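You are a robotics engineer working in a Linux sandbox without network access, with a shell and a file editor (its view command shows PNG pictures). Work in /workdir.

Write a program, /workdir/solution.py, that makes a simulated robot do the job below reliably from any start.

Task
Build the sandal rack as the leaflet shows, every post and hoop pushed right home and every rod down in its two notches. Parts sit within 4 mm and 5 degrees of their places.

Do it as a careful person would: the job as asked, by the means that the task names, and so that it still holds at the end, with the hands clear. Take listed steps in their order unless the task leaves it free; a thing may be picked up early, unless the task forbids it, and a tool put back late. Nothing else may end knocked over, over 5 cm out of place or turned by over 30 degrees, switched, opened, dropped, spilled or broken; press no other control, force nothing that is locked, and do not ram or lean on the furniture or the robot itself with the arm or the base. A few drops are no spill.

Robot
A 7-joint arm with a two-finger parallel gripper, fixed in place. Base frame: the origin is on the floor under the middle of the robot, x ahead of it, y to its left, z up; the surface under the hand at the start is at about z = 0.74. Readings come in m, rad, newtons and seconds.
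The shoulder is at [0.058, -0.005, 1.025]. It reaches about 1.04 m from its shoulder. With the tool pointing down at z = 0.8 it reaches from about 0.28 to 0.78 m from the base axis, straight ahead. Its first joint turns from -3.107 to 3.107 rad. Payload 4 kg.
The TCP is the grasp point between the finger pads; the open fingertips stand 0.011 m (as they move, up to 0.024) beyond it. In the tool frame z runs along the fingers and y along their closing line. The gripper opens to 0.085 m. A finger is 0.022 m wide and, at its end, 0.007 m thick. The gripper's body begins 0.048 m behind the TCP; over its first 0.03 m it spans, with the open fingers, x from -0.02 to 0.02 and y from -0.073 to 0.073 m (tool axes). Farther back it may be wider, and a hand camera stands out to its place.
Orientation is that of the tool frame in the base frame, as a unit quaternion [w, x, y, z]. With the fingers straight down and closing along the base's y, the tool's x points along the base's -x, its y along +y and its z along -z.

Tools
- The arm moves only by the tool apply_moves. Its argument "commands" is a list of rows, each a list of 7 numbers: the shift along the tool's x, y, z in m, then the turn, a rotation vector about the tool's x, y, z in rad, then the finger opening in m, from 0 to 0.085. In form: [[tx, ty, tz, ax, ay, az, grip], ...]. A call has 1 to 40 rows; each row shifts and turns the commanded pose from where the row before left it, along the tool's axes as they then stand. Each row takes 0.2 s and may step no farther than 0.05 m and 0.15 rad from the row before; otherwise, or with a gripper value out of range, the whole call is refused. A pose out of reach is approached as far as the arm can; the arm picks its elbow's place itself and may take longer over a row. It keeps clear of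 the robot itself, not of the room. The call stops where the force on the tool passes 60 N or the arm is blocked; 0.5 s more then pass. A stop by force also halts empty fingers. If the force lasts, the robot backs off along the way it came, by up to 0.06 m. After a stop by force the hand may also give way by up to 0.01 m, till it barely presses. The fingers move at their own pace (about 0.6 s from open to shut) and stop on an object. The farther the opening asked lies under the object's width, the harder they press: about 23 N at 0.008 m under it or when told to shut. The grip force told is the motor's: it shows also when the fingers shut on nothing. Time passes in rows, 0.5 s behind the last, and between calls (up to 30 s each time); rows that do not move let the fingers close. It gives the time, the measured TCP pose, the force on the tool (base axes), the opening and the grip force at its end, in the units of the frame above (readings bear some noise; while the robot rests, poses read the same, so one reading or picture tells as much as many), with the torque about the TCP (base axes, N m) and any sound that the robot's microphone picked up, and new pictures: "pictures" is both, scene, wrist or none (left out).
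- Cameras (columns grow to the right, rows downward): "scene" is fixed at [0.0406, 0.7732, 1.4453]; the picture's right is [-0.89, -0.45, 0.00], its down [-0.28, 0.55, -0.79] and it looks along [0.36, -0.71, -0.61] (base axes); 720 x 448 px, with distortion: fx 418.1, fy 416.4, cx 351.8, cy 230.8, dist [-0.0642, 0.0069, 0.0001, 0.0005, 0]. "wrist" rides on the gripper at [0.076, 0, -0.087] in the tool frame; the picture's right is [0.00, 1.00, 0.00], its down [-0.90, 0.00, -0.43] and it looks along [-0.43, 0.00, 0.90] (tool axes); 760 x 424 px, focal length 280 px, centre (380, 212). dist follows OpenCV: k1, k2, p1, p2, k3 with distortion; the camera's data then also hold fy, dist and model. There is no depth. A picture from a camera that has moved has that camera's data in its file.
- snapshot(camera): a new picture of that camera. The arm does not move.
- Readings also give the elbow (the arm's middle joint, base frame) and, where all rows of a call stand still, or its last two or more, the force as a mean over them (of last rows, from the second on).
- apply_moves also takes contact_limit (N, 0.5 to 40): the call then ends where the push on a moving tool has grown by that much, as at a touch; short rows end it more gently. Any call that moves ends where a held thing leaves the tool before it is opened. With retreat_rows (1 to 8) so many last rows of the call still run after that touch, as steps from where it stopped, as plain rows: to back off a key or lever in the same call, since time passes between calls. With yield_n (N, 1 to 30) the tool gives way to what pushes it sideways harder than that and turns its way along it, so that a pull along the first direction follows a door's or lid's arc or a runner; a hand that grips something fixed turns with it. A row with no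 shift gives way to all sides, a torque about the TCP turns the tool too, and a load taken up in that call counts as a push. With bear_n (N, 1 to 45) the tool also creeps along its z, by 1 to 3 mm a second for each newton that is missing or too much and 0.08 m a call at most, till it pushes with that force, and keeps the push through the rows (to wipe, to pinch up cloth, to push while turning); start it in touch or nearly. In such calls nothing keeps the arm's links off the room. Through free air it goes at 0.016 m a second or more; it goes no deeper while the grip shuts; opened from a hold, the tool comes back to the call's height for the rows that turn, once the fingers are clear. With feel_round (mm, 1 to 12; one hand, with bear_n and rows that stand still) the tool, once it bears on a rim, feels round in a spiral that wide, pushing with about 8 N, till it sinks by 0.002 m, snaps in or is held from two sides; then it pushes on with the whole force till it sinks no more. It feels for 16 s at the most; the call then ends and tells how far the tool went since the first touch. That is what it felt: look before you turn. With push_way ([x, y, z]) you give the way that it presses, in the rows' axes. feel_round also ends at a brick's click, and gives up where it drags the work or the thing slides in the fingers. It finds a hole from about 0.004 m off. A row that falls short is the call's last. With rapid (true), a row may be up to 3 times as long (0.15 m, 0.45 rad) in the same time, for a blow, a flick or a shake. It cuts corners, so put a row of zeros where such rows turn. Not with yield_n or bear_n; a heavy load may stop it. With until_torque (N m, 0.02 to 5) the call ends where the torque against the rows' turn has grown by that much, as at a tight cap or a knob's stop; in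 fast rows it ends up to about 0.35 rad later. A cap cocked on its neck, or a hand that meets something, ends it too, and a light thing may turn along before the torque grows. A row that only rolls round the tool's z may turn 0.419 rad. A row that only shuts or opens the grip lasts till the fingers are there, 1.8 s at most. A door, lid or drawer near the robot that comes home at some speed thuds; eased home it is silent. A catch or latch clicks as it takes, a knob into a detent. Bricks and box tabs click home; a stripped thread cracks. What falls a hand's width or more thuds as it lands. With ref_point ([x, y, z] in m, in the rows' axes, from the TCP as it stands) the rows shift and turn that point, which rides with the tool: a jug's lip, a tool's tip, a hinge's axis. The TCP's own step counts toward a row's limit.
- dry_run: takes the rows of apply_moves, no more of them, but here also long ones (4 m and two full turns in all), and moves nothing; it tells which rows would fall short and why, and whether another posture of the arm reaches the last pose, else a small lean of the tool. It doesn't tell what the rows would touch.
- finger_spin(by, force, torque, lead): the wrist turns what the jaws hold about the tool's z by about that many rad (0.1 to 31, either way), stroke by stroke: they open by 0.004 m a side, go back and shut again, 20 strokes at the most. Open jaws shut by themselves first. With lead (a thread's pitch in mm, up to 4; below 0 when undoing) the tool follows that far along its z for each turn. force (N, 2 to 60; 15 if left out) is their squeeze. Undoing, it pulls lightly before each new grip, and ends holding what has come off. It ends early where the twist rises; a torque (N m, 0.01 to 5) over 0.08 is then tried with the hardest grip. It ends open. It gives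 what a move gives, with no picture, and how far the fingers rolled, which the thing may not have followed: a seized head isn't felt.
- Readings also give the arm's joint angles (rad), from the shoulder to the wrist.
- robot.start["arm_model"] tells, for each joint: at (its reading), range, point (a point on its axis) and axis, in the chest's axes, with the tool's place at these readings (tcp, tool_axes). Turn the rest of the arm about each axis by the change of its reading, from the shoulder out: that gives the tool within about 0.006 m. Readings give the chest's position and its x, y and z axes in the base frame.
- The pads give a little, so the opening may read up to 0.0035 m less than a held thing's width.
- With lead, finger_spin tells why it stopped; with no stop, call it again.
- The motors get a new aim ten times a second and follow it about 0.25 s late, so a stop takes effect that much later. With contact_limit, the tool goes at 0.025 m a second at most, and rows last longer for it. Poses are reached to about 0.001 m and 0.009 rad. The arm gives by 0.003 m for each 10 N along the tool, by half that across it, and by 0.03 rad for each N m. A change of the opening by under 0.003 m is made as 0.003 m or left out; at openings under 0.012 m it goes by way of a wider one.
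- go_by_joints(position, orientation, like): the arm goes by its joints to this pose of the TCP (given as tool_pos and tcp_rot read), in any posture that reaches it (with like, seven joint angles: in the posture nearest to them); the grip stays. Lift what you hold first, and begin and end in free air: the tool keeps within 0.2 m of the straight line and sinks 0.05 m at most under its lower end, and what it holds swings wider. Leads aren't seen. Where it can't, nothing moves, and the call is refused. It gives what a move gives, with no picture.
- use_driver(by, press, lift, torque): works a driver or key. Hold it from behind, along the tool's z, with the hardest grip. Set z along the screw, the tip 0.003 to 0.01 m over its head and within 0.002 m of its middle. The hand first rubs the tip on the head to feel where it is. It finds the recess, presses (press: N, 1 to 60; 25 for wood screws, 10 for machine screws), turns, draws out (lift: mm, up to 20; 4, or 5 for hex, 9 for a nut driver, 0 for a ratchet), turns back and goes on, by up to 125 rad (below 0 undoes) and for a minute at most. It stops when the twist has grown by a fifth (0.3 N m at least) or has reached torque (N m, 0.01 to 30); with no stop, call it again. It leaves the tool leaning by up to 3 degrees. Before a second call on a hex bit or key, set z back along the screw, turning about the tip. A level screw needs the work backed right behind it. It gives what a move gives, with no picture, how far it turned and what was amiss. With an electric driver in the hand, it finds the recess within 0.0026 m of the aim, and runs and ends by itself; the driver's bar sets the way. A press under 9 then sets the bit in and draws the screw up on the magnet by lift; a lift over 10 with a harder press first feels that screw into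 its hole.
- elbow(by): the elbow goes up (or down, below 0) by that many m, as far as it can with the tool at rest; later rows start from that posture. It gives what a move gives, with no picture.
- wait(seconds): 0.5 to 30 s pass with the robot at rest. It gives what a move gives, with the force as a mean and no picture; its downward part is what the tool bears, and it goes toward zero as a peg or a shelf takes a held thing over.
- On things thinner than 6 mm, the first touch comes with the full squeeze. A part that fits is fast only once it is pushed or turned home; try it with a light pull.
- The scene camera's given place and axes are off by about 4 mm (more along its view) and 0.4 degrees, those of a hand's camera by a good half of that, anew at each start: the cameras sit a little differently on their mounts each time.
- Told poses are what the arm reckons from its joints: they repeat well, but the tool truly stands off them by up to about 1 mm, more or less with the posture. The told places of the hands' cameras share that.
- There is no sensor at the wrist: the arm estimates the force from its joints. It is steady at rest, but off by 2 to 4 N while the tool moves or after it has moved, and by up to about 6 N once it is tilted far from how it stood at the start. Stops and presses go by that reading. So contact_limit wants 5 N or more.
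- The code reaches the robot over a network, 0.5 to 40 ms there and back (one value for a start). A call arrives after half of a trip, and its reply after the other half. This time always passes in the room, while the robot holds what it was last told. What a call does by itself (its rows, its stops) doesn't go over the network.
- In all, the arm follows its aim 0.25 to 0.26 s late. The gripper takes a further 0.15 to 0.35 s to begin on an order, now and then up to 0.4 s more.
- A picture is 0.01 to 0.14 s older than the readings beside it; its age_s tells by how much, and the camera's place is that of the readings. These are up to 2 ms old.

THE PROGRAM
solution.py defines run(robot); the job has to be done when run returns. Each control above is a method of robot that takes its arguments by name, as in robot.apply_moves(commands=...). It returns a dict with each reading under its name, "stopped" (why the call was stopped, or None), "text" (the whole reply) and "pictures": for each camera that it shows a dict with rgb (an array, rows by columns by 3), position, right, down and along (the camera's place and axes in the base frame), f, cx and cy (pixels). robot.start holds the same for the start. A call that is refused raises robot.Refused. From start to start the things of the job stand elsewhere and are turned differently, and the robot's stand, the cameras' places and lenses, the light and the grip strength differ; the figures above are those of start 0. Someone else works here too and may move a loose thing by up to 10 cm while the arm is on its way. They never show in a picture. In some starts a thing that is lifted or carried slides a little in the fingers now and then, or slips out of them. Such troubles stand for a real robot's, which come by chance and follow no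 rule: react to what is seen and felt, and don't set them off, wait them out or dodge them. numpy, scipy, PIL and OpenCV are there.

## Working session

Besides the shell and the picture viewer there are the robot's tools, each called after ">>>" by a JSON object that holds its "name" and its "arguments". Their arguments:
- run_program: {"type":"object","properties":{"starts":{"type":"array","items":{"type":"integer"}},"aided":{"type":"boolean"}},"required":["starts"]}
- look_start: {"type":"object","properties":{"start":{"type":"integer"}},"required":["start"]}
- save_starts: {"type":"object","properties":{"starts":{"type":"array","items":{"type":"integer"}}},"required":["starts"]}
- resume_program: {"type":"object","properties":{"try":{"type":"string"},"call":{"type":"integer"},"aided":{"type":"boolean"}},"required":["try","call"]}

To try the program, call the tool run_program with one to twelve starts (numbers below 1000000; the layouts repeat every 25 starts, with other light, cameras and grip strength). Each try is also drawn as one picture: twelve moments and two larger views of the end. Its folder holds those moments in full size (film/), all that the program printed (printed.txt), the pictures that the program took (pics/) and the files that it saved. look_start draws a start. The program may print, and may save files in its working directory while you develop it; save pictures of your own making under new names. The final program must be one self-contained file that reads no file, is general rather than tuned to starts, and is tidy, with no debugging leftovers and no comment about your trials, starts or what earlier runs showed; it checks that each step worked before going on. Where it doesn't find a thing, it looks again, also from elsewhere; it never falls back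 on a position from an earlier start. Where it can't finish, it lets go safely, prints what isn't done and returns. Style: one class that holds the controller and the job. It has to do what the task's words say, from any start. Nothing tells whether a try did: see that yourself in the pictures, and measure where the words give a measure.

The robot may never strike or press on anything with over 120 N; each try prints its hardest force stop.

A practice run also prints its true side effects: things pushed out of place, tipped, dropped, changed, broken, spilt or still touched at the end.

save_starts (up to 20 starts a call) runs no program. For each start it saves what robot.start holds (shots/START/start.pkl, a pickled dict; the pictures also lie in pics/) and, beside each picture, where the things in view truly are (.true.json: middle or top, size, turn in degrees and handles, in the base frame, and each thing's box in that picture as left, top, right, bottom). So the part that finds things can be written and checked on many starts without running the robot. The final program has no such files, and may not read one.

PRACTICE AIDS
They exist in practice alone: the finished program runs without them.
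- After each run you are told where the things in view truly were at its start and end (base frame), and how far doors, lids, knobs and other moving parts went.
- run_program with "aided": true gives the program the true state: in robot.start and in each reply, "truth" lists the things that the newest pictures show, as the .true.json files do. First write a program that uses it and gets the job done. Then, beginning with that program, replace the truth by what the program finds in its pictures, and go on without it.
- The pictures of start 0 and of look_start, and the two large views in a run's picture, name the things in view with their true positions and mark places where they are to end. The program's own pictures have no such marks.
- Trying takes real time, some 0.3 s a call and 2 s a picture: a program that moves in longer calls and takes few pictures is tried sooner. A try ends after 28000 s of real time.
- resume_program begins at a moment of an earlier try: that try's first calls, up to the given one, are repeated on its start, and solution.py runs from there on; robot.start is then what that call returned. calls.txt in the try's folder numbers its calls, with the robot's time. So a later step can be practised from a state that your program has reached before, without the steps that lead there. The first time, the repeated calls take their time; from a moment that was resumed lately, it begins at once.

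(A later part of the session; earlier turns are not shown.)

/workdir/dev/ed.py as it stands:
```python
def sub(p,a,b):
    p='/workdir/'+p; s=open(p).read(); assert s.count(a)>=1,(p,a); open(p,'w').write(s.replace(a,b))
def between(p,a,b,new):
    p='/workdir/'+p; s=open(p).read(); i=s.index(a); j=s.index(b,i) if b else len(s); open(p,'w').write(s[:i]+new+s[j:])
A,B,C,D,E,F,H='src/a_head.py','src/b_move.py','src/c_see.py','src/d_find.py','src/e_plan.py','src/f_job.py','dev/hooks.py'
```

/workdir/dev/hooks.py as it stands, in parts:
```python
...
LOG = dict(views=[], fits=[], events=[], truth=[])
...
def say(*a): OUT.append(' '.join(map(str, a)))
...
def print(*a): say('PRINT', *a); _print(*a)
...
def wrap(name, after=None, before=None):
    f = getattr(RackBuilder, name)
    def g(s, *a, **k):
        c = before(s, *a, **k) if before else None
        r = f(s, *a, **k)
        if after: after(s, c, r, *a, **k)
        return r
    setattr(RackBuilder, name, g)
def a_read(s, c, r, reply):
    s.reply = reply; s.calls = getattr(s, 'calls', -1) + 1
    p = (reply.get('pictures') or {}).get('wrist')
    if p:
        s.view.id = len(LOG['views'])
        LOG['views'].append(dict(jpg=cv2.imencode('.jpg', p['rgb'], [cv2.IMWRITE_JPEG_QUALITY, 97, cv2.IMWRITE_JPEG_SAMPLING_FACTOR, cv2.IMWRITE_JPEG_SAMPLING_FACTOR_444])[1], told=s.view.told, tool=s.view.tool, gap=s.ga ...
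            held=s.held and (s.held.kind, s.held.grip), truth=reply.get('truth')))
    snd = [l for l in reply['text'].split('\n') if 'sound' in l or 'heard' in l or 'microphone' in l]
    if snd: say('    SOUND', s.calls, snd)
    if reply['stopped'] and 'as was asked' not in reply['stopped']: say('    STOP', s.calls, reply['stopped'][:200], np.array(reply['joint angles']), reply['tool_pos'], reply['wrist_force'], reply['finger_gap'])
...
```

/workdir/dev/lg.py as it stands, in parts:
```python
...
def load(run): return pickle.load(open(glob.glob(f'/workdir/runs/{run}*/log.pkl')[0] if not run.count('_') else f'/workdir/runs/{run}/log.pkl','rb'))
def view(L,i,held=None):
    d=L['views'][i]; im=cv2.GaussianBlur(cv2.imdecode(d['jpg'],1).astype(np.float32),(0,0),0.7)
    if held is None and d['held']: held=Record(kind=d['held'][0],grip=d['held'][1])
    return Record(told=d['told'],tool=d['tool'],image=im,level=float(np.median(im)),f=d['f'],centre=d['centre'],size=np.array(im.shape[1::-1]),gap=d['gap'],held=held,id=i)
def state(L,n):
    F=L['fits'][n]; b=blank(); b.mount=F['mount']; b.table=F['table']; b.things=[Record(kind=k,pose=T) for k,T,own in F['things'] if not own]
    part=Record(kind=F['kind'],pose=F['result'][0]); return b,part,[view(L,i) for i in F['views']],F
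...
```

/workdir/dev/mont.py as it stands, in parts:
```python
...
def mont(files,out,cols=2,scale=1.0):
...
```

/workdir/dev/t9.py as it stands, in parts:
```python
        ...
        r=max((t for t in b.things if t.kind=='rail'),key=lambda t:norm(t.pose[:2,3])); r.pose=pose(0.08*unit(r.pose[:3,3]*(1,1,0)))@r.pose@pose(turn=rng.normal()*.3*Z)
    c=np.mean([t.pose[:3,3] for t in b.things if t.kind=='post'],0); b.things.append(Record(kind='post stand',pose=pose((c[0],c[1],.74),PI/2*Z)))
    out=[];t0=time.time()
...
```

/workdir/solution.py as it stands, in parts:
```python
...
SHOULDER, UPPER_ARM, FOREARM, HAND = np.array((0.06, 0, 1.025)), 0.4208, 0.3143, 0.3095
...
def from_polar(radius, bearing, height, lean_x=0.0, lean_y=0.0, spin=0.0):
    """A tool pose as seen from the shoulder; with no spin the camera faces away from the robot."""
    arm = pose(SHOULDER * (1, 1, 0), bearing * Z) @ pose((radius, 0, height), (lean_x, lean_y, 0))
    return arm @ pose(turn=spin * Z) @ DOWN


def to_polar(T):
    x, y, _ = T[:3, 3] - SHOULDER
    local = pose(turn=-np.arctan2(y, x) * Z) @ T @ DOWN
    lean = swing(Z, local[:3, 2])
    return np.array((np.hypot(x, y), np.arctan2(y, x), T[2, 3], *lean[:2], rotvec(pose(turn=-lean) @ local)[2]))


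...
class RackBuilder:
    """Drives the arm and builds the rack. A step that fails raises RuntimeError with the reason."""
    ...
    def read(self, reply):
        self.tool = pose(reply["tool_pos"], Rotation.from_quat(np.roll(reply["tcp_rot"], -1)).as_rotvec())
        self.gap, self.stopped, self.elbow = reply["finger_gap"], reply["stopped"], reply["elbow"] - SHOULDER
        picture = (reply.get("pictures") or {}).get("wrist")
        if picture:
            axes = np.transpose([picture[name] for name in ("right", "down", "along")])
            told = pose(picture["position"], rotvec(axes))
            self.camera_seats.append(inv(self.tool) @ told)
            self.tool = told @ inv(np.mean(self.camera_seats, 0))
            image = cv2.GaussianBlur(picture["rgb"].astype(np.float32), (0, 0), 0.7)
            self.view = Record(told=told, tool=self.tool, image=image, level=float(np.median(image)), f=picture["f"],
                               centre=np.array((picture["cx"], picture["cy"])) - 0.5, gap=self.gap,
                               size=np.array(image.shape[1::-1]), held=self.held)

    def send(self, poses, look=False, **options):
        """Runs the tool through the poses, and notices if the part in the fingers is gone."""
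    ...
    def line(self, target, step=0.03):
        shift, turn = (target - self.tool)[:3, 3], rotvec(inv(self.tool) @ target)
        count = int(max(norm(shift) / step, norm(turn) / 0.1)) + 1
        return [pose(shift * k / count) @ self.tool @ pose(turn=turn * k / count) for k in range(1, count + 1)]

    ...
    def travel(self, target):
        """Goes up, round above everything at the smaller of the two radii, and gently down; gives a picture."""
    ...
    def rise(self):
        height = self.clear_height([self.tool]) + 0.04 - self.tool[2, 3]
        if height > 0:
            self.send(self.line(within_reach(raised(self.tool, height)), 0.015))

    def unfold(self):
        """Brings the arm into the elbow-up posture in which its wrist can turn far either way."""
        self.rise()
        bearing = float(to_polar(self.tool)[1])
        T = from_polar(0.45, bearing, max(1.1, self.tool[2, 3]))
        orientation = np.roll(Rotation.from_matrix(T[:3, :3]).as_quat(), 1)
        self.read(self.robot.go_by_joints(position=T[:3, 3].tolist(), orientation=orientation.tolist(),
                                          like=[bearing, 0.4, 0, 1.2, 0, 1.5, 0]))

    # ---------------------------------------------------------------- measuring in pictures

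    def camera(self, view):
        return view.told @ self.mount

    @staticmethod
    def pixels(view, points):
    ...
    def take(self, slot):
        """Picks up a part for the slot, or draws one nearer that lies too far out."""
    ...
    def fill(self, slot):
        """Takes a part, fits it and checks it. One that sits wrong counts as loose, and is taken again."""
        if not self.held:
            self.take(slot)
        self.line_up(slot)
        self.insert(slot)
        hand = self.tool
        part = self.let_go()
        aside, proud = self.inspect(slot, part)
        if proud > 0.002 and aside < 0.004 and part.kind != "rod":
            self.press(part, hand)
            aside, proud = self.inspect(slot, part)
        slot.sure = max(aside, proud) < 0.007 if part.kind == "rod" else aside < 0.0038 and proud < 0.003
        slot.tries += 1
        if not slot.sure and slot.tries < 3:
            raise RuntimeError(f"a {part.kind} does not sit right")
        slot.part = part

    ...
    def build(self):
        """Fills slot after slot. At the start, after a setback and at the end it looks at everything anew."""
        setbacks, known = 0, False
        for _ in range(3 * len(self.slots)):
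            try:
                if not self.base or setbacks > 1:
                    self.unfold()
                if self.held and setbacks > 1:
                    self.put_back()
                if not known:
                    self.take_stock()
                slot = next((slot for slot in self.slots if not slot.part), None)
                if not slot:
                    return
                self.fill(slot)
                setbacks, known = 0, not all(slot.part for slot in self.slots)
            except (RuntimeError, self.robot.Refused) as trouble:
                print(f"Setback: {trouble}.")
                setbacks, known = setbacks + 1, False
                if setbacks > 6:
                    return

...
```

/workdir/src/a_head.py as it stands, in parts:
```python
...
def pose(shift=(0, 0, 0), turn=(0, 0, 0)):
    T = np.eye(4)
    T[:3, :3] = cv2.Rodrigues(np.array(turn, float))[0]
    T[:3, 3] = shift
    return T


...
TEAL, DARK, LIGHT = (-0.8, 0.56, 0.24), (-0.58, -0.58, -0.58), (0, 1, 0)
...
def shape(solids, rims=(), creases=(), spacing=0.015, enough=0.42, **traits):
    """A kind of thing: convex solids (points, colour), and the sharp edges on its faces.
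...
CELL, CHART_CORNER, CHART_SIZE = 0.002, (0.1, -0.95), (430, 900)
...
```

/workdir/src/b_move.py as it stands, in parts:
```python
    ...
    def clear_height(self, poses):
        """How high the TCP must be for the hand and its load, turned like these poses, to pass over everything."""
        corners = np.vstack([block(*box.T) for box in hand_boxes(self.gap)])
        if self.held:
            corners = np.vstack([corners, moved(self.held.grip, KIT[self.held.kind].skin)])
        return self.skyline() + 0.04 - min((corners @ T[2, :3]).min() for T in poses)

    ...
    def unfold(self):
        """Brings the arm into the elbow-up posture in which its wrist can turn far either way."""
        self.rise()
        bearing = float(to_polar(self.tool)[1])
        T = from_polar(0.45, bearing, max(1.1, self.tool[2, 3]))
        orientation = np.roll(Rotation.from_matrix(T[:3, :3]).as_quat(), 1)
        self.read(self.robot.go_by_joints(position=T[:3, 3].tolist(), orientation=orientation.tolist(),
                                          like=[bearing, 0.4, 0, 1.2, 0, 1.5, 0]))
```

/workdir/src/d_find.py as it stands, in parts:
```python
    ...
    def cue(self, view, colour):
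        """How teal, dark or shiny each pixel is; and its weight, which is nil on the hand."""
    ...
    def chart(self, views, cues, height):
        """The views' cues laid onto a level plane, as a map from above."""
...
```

>>> {"name": "resume_program", "arguments": {"try": "014_start2", "call": 323, "aided": true}}

```text
start 2: the program ran to its end; ended at 953 s after 4 calls; force stops 0; side effects: sr rod0 is still touched; picture: runs/015_start2/film.png
truly, at the start (base frame, m): rack base middle [0.489, -0.085, 0.755], turned -72.0 degrees; short post middle [0.383, -0.395, 0.806], turned -90.0 degrees; short post middle [0.383, -0.445, 0.806], turned -90.0 degrees; short post middle [0.383, -0.495, 0.806], turned -90.0 degrees; short post middle [0.383, -0.545, 0.806], turned -90.0 degrees; side rail middle [0.659, -0.416, 0.762], turned -94.0 degrees; side rail middle [0.704, -0.177, 0.762], turned -180.0 degrees; shelf rod middle [0.32, 0.359, 0.749], turned -92.0 degrees; shelf rod middle [0.413, 0.34, 0.758], turned -90.0 degrees; shelf rod middle [0.458, 0.34, 0.758], turned -90.0 degrees; short post middle [0.437, -0.395, 0.806], turned -90.0 degrees; short post middle [0.437, -0.445, 0.806], turned -90.0 degrees; short post middle [0.437, -0.495, 0.806], turned -90.0 degrees; short post middle [0.437, -0.545, 0.806], turned -90.0 degrees; side rail middle [0.597, -0.495, 0.762], turned -82.0 degrees; side rail middle [0.572, -0.603, 0.762], turned 100.0 degrees
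truly, at the end (base frame, m): rack base middle [0.488, -0.084, 0.755], turned -72.0 degrees; short post middle [0.357, 0.042, 0.929], turned -27.0 degrees; short post middle [0.457, -0.262, 0.929], turned -27.0 degrees; short post middle [0.519, 0.095, 0.805], turned -50.0 degrees; side rail middle [0.438, 0.068, 0.867], turned -72.0 degrees; side rail middle [0.537, -0.235, 0.867], turned -72.0 degrees; shelf rod middle [0.479, -0.148, 1.081], turned 119.0 degrees; shelf rod middle [0.488, -0.085, 1.008], turned 108.0 degrees; shelf rod middle [0.535, -0.068, 1.008], turned 108.0 degrees; short post middle [0.519, 0.095, 0.929], turned -50.0 degrees; short post middle [0.618, -0.209, 0.929], turned -72.0 degrees; short post middle [0.457, -0.262, 0.805], turned -27.0 degrees; short post middle [0.357, 0.042, 0.805], turned -27.0 degrees; side rail middle [0.537, -0.235, 0.991], turned -72.0 degrees; side rail middle [0.438, 0.068, 0.991], turned 108.0 degrees; shelf rod middle [0.441, -0.1, 0.884], turned 108.0 degrees
time: 953.1
tool_pos: [0.4909, -0.1699, 1.1015]
tcp_rot: [-0.052, 0.859, -0.504, -0.077]
wrist_force: [0.2, 1.1, -0.7]
torque: [-0.19, 0.06, 0.1]
finger_gap: 0.0116
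gripper_force: 42.8
joint angles: [-3.061, -0.782, -1.674, 1.049, -0.841, 2.053, -0.024]
elbow: [0.3588, 0.0368, 1.3188]
out of reach, approached as far as the arm can: row 37 (row 37: joint 1, 6 at its end (1 is at the shoulder); short by 0.008 m and 0.035 rad)
joints allow a turn about the tool's z of: [2.967, -2.967]
chest position: [-0.0, 0.0, 1.0249]
chest axes: [[1.0, 0.0, -0.0001], [0.0, 1.0, 0.0], [0.0001, 0.0, 1.0]]
same refused it found no way there; nothing moved
unf refused it found no way there; nothing moved
far refused it found no way there; nothing moved
lean refused it found no way there; nothing moved
```

```bash
cd /workdir/dev && cat > tt.py <<'E'
from ed import *
between(B,'    def unfold(',None,'''    def unfold(self):
        """Brings the arm into the elbow-up posture in which its joints can turn far either way.

        With the upper arm upright, the shoulder can untwist without swinging the hand.
        """
        self.rise()
        _, bearing, height, _, _, spin = to_polar(self.tool).tolist()
        height = max(1.1, height)
        self.send(self.line(from_polar(0.31, bearing, height, spin=spin)))
        self.read(self.robot.elbow(by=0.3))
        T = from_polar(0.31, bearing, height)
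        orientation = np.roll(Rotation.from_matrix(T[:3, :3]).as_quat(), 1)
        self.read(self.robot.go_by_joints(position=T[:3, 3].tolist(), orientation=orientation.tolist(),
                                          like=[bearing, 0, 0, 1.6, 0, 1.5, 0]))
''')
sub(B,'''        self.gap, self.stopped, self.elbow = reply["finger_gap"], reply["stopped"], reply["elbow"] - SHOULDER
''','''        self.gap, self.stopped = reply["finger_gap"], reply["stopped"]
        self.elbow, self.twist = reply["elbow"] - SHOULDER, reply["joint angles"][2]
''')
sub(F,'if not self.base or setbacks > 1:','if not self.base or setbacks > 1 or abs(self.twist) > 0.9:')
sub(F,'''        if not self.held:
            self.take(slot)''','''        while not self.held:
            self.take(slot)''')
E
python3 tt.py; cd ..; cat src/[a-f]*.py > solution.py && cat >> solution.py <<'E'
def run(robot):
    s=RackBuilder(robot); s.jaws=0; r0=s.read
    def read(r): r0(r); print(r['time'],r['joint angles'], r['elbow'], r['tool_pos'], r['stopped'])
    s.read=read
    s.unfold()
    s.travel(from_polar(.5,-.5,1.15))
E
```

```text
(no output)
```

>>> {"name": "resume_program", "arguments": {"try": "014_start2", "call": 323, "aided": true}}

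```text
start 2: the program crashed; ended at 957 s after 3 calls; force stops 0; side effects: sr rod0 is still touched; picture: runs/016_start2/film.png
truly, at the start (base frame, m): rack base middle [0.489, -0.085, 0.755], turned -72.0 degrees; short post middle [0.383, -0.395, 0.806], turned -90.0 degrees; short post middle [0.383, -0.445, 0.806], turned -90.0 degrees; short post middle [0.383, -0.495, 0.806], turned -90.0 degrees; short post middle [0.383, -0.545, 0.806], turned -90.0 degrees; side rail middle [0.659, -0.416, 0.762], turned -94.0 degrees; side rail middle [0.704, -0.177, 0.762], turned -180.0 degrees; shelf rod middle [0.32, 0.359, 0.749], turned -92.0 degrees; shelf rod middle [0.413, 0.34, 0.758], turned -90.0 degrees; shelf rod middle [0.458, 0.34, 0.758], turned -90.0 degrees; short post middle [0.437, -0.395, 0.806], turned -90.0 degrees; short post middle [0.437, -0.445, 0.806], turned -90.0 degrees; short post middle [0.437, -0.495, 0.806], turned -90.0 degrees; short post middle [0.437, -0.545, 0.806], turned -90.0 degrees; side rail middle [0.597, -0.495, 0.762], turned -82.0 degrees; side rail middle [0.572, -0.603, 0.762], turned 100.0 degrees
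truly, at the end (base frame, m): rack base middle [0.488, -0.084, 0.755], turned -72.0 degrees; short post middle [0.357, 0.042, 0.929], turned -27.0 degrees; short post middle [0.457, -0.262, 0.929], turned -27.0 degrees; short post middle [0.519, 0.095, 0.805], turned -50.0 degrees; side rail middle [0.438, 0.068, 0.867], turned -72.0 degrees; side rail middle [0.537, -0.235, 0.867], turned -72.0 degrees; shelf rod middle [0.338, -0.096, 1.077], turned 119.0 degrees; shelf rod middle [0.488, -0.085, 1.008], turned 108.0 degrees; shelf rod middle [0.535, -0.068, 1.008], turned 108.0 degrees; short post middle [0.519, 0.095, 0.929], turned -50.0 degrees; short post middle [0.618, -0.209, 0.929], turned -72.0 degrees; short post middle [0.457, -0.262, 0.805], turned -27.0 degrees; short post middle [0.357, 0.042, 0.805], turned -27.0 degrees; side rail middle [0.537, -0.235, 0.991], turned -72.0 degrees; side rail middle [0.438, 0.068, 0.991], turned 108.0 degrees; shelf rod middle [0.441, -0.1, 0.884], turned 108.0 degrees
955.0 [-2.327, -0.52, -1.222, 1.669, -0.496, 1.655, 0.047] [0.2002, 0.162, 1.3869] [0.3473, -0.1144, 1.1011] None
956.9 [-2.164, -0.122, -1.581, 1.667, -0.131, 1.47, -0.464] [0.0821, 0.0539, 1.4419] [0.3478, -0.1143, 1.1013] None
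Traceback (most recent call last):
  File "solution.py", line 1108, in run
    s.unfold()
    ~~~~~~~~^^
  File "solution.py", line 391, in unfold
    self.read(self.robot.go_by_joints(position=T[:3, 3].tolist(), orientation=orientation.tolist(),
              ~~~~~~~~~~~~~~~~~~~~~~~^^^^^^^^^^^^^^^^^^^^^^^^^^^^^^^^^^^^^^^^^^^^^^^^^^^^^^^^^^^^^^
Refused: it found no way there; nothing moved
```

```bash
cd /workdir; cat src/[a-f]*.py > solution.py && cat >> solution.py <<'E'
def run(robot):
    s=RackBuilder(robot); s.jaws=0; r0=s.read
    def read(r): r0(r); print(r['time'],r['joint angles'], r['tool_pos'], r['stopped'])
    s.read=read
    b=float(to_polar(s.tool)[1])
    for z,bb in ((1.15,b),(1.2,b),(1.3,b),(1.2,0.8)):
        T=from_polar(.31,bb,z); s.send(s.line(T))
        try: s.read(robot.go_by_joints(position=T[:3,3].tolist(),orientation=np.roll(Rotation.from_matrix(T[:3,:3]).as_quat(),1).tolist(),like=[bb,0,0,1.4,0,1.5,0])); print('ok',z); break
        except robot.Refused as e: print(z,'refused',e)
E
```

```text
(no output)
```

>>> {"name": "resume_program", "arguments": {"try": "014_start2", "call": 323, "aided": true}}

```text
start 2: the program ran to its end; ended at 961 s after 2 calls; force stops 0; side effects: sr rod0 is still touched; picture: runs/017_start2/film.png
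truly, at the start (base frame, m): rack base middle [0.489, -0.085, 0.755], turned -72.0 degrees; short post middle [0.383, -0.395, 0.806], turned -90.0 degrees; short post middle [0.383, -0.445, 0.806], turned -90.0 degrees; short post middle [0.383, -0.495, 0.806], turned -90.0 degrees; short post middle [0.383, -0.545, 0.806], turned -90.0 degrees; side rail middle [0.659, -0.416, 0.762], turned -94.0 degrees; side rail middle [0.704, -0.177, 0.762], turned -180.0 degrees; shelf rod middle [0.32, 0.359, 0.749], turned -92.0 degrees; shelf rod middle [0.413, 0.34, 0.758], turned -90.0 degrees; shelf rod middle [0.458, 0.34, 0.758], turned -90.0 degrees; short post middle [0.437, -0.395, 0.806], turned -90.0 degrees; short post middle [0.437, -0.445, 0.806], turned -90.0 degrees; short post middle [0.437, -0.495, 0.806], turned -90.0 degrees; short post middle [0.437, -0.545, 0.806], turned -90.0 degrees; side rail middle [0.597, -0.495, 0.762], turned -82.0 degrees; side rail middle [0.572, -0.603, 0.762], turned 100.0 degrees
truly, at the end (base frame, m): rack base middle [0.488, -0.084, 0.755], turned -72.0 degrees; short post middle [0.357, 0.042, 0.929], turned -27.0 degrees; short post middle [0.457, -0.262, 0.929], turned -27.0 degrees; short post middle [0.519, 0.095, 0.805], turned -50.0 degrees; side rail middle [0.438, 0.068, 0.867], turned -72.0 degrees; side rail middle [0.537, -0.235, 0.867], turned -72.0 degrees; shelf rod middle [0.329, -0.106, 1.125], turned 158.0 degrees; shelf rod middle [0.488, -0.085, 1.008], turned 108.0 degrees; shelf rod middle [0.535, -0.068, 1.008], turned 108.0 degrees; short post middle [0.519, 0.095, 0.929], turned -50.0 degrees; short post middle [0.618, -0.209, 0.929], turned -72.0 degrees; short post middle [0.457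, -0.262, 0.805], turned -27.0 degrees; short post middle [0.357, 0.042, 0.805], turned -27.0 degrees; side rail middle [0.537, -0.235, 0.991], turned -72.0 degrees; side rail middle [0.438, 0.068, 0.991], turned 108.0 degrees; shelf rod middle [0.441, -0.1, 0.884], turned 108.0 degrees
955.4 [-2.224, -0.311, -1.356, 1.513, -0.309, 1.693, 0.471] [0.3476, -0.1142, 1.1499] None
960.7 [-0.897, 0.003, -0.511, 1.524, -0.002, 1.614, 0.005] [0.3482, -0.1133, 1.1499] None
ok 1.15
```

```bash
cd /workdir/dev && cat > tt.py <<'E'
from ed import *
between(B,'        _, bearing, height, _, _, spin = to_polar','        orientation = np.roll','''        bearing = float(to_polar(self.tool)[1])
        T = from_polar(0.35, bearing, max(self.table + 0.38, self.clear_height([self.tool]) + 0.1))
        if self.base:
            self.send(self.line(T))
''')
sub(B,'like=[bearing, 0, 0, 1.6, 0, 1.5, 0]','like=[bearing, 0.1, 0, 1.5, 0, 1.5, 0]')
sub(H,"    snd = [l for l","    LOG.setdefault('joints', []).append(reply['joint angles'])\n    if 'out of reach' in reply['text']: say('    SHORT', s.calls, [l for l in reply['text'].split('\\n') if 'out of reach' in l][0][40:200], reply['joint angles'])\n    snd = [l for l")
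sub(H,"def run(robot):","wrap('unfold', lambda s, c, r: say('  unfold', c, s.reply['joint angles']), lambda s: s.reply['joint angles'])\ndef run(robot):")
E
python3 tt.py; python3 lg.py 014_start5 v120 v8 s=1 c=2; python3 - <<'E'
import cv2,numpy as np
a=cv2.imread('/workdir/pics/a.png'); b=cv2.imread('/workdir/shots/5/pics/000_scene.png'); c=cv2.imread('/workdir/shots/11/pics/000_scene.png')
r=np.zeros((448,a.shape[1],3),np.uint8); r[:,:720]=b; r[:,760:1480]=c
cv2.imwrite('/workdir/pics/a.png',np.vstack([a,r]))
E
```

```text
(no output)
```

View /workdir/pics/a.png

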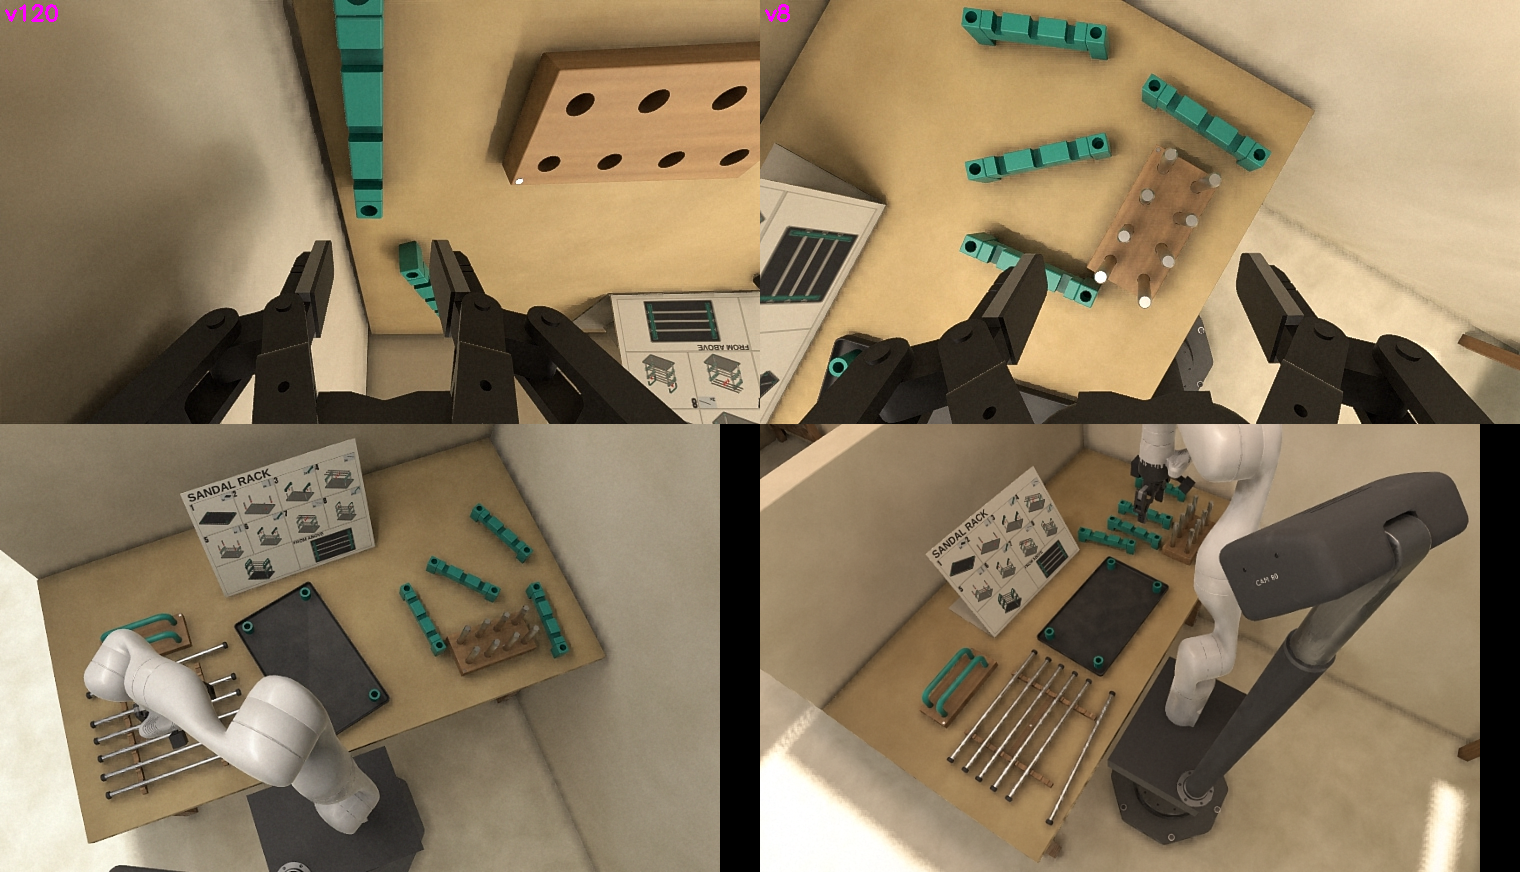

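```bash
cd /workdir/dev && cat > top.py <<'E'
from lg import *
ims=[]
for run in sys.argv[1:]:
    L=load(run); b,p,V,F=state(L,3); V=[view(L,i) for i in range(1,9)]
    ch=[]
    for c in range(3):
        cues=[]
        for v in V:
            w=b.cue(v,TEAL)[...,1]**4*50; cues.append(np.dstack([v.image[...,c]*w,w]))
        ch.append(b.chart(V,cues,b.table))
    im=np.clip(np.dstack(ch[::-1]),0,255).astype(np.uint8).copy()
    st=[t for t in b.things if t.kind=='post stand'][0].pose[:2,3]
    for y in np.arange(-.9,.8,.1): r=int((y+.95)/CELL); cv2.line(im,(0,r),(14,r),(0,0,255),1)
    r=int((st[1]-.27+.95)/CELL); cv2.line(im,(0,r),(430,r),(255,0,255),1)
    im=np.ascontiguousarray(im.transpose(1,0,2)[::-1,::-1]); cv2.putText(im,f'{run} stand {st.round(2)}',(5,20),0,.6,(255,0,255),2); ims.append(im)
mont(ims,'/workdir/pics/a.png',2)
E
python3 top.py 014_start5 014_start0 013_start23 014_start8 014_start13 014_start2
```

```text
(no output)
```

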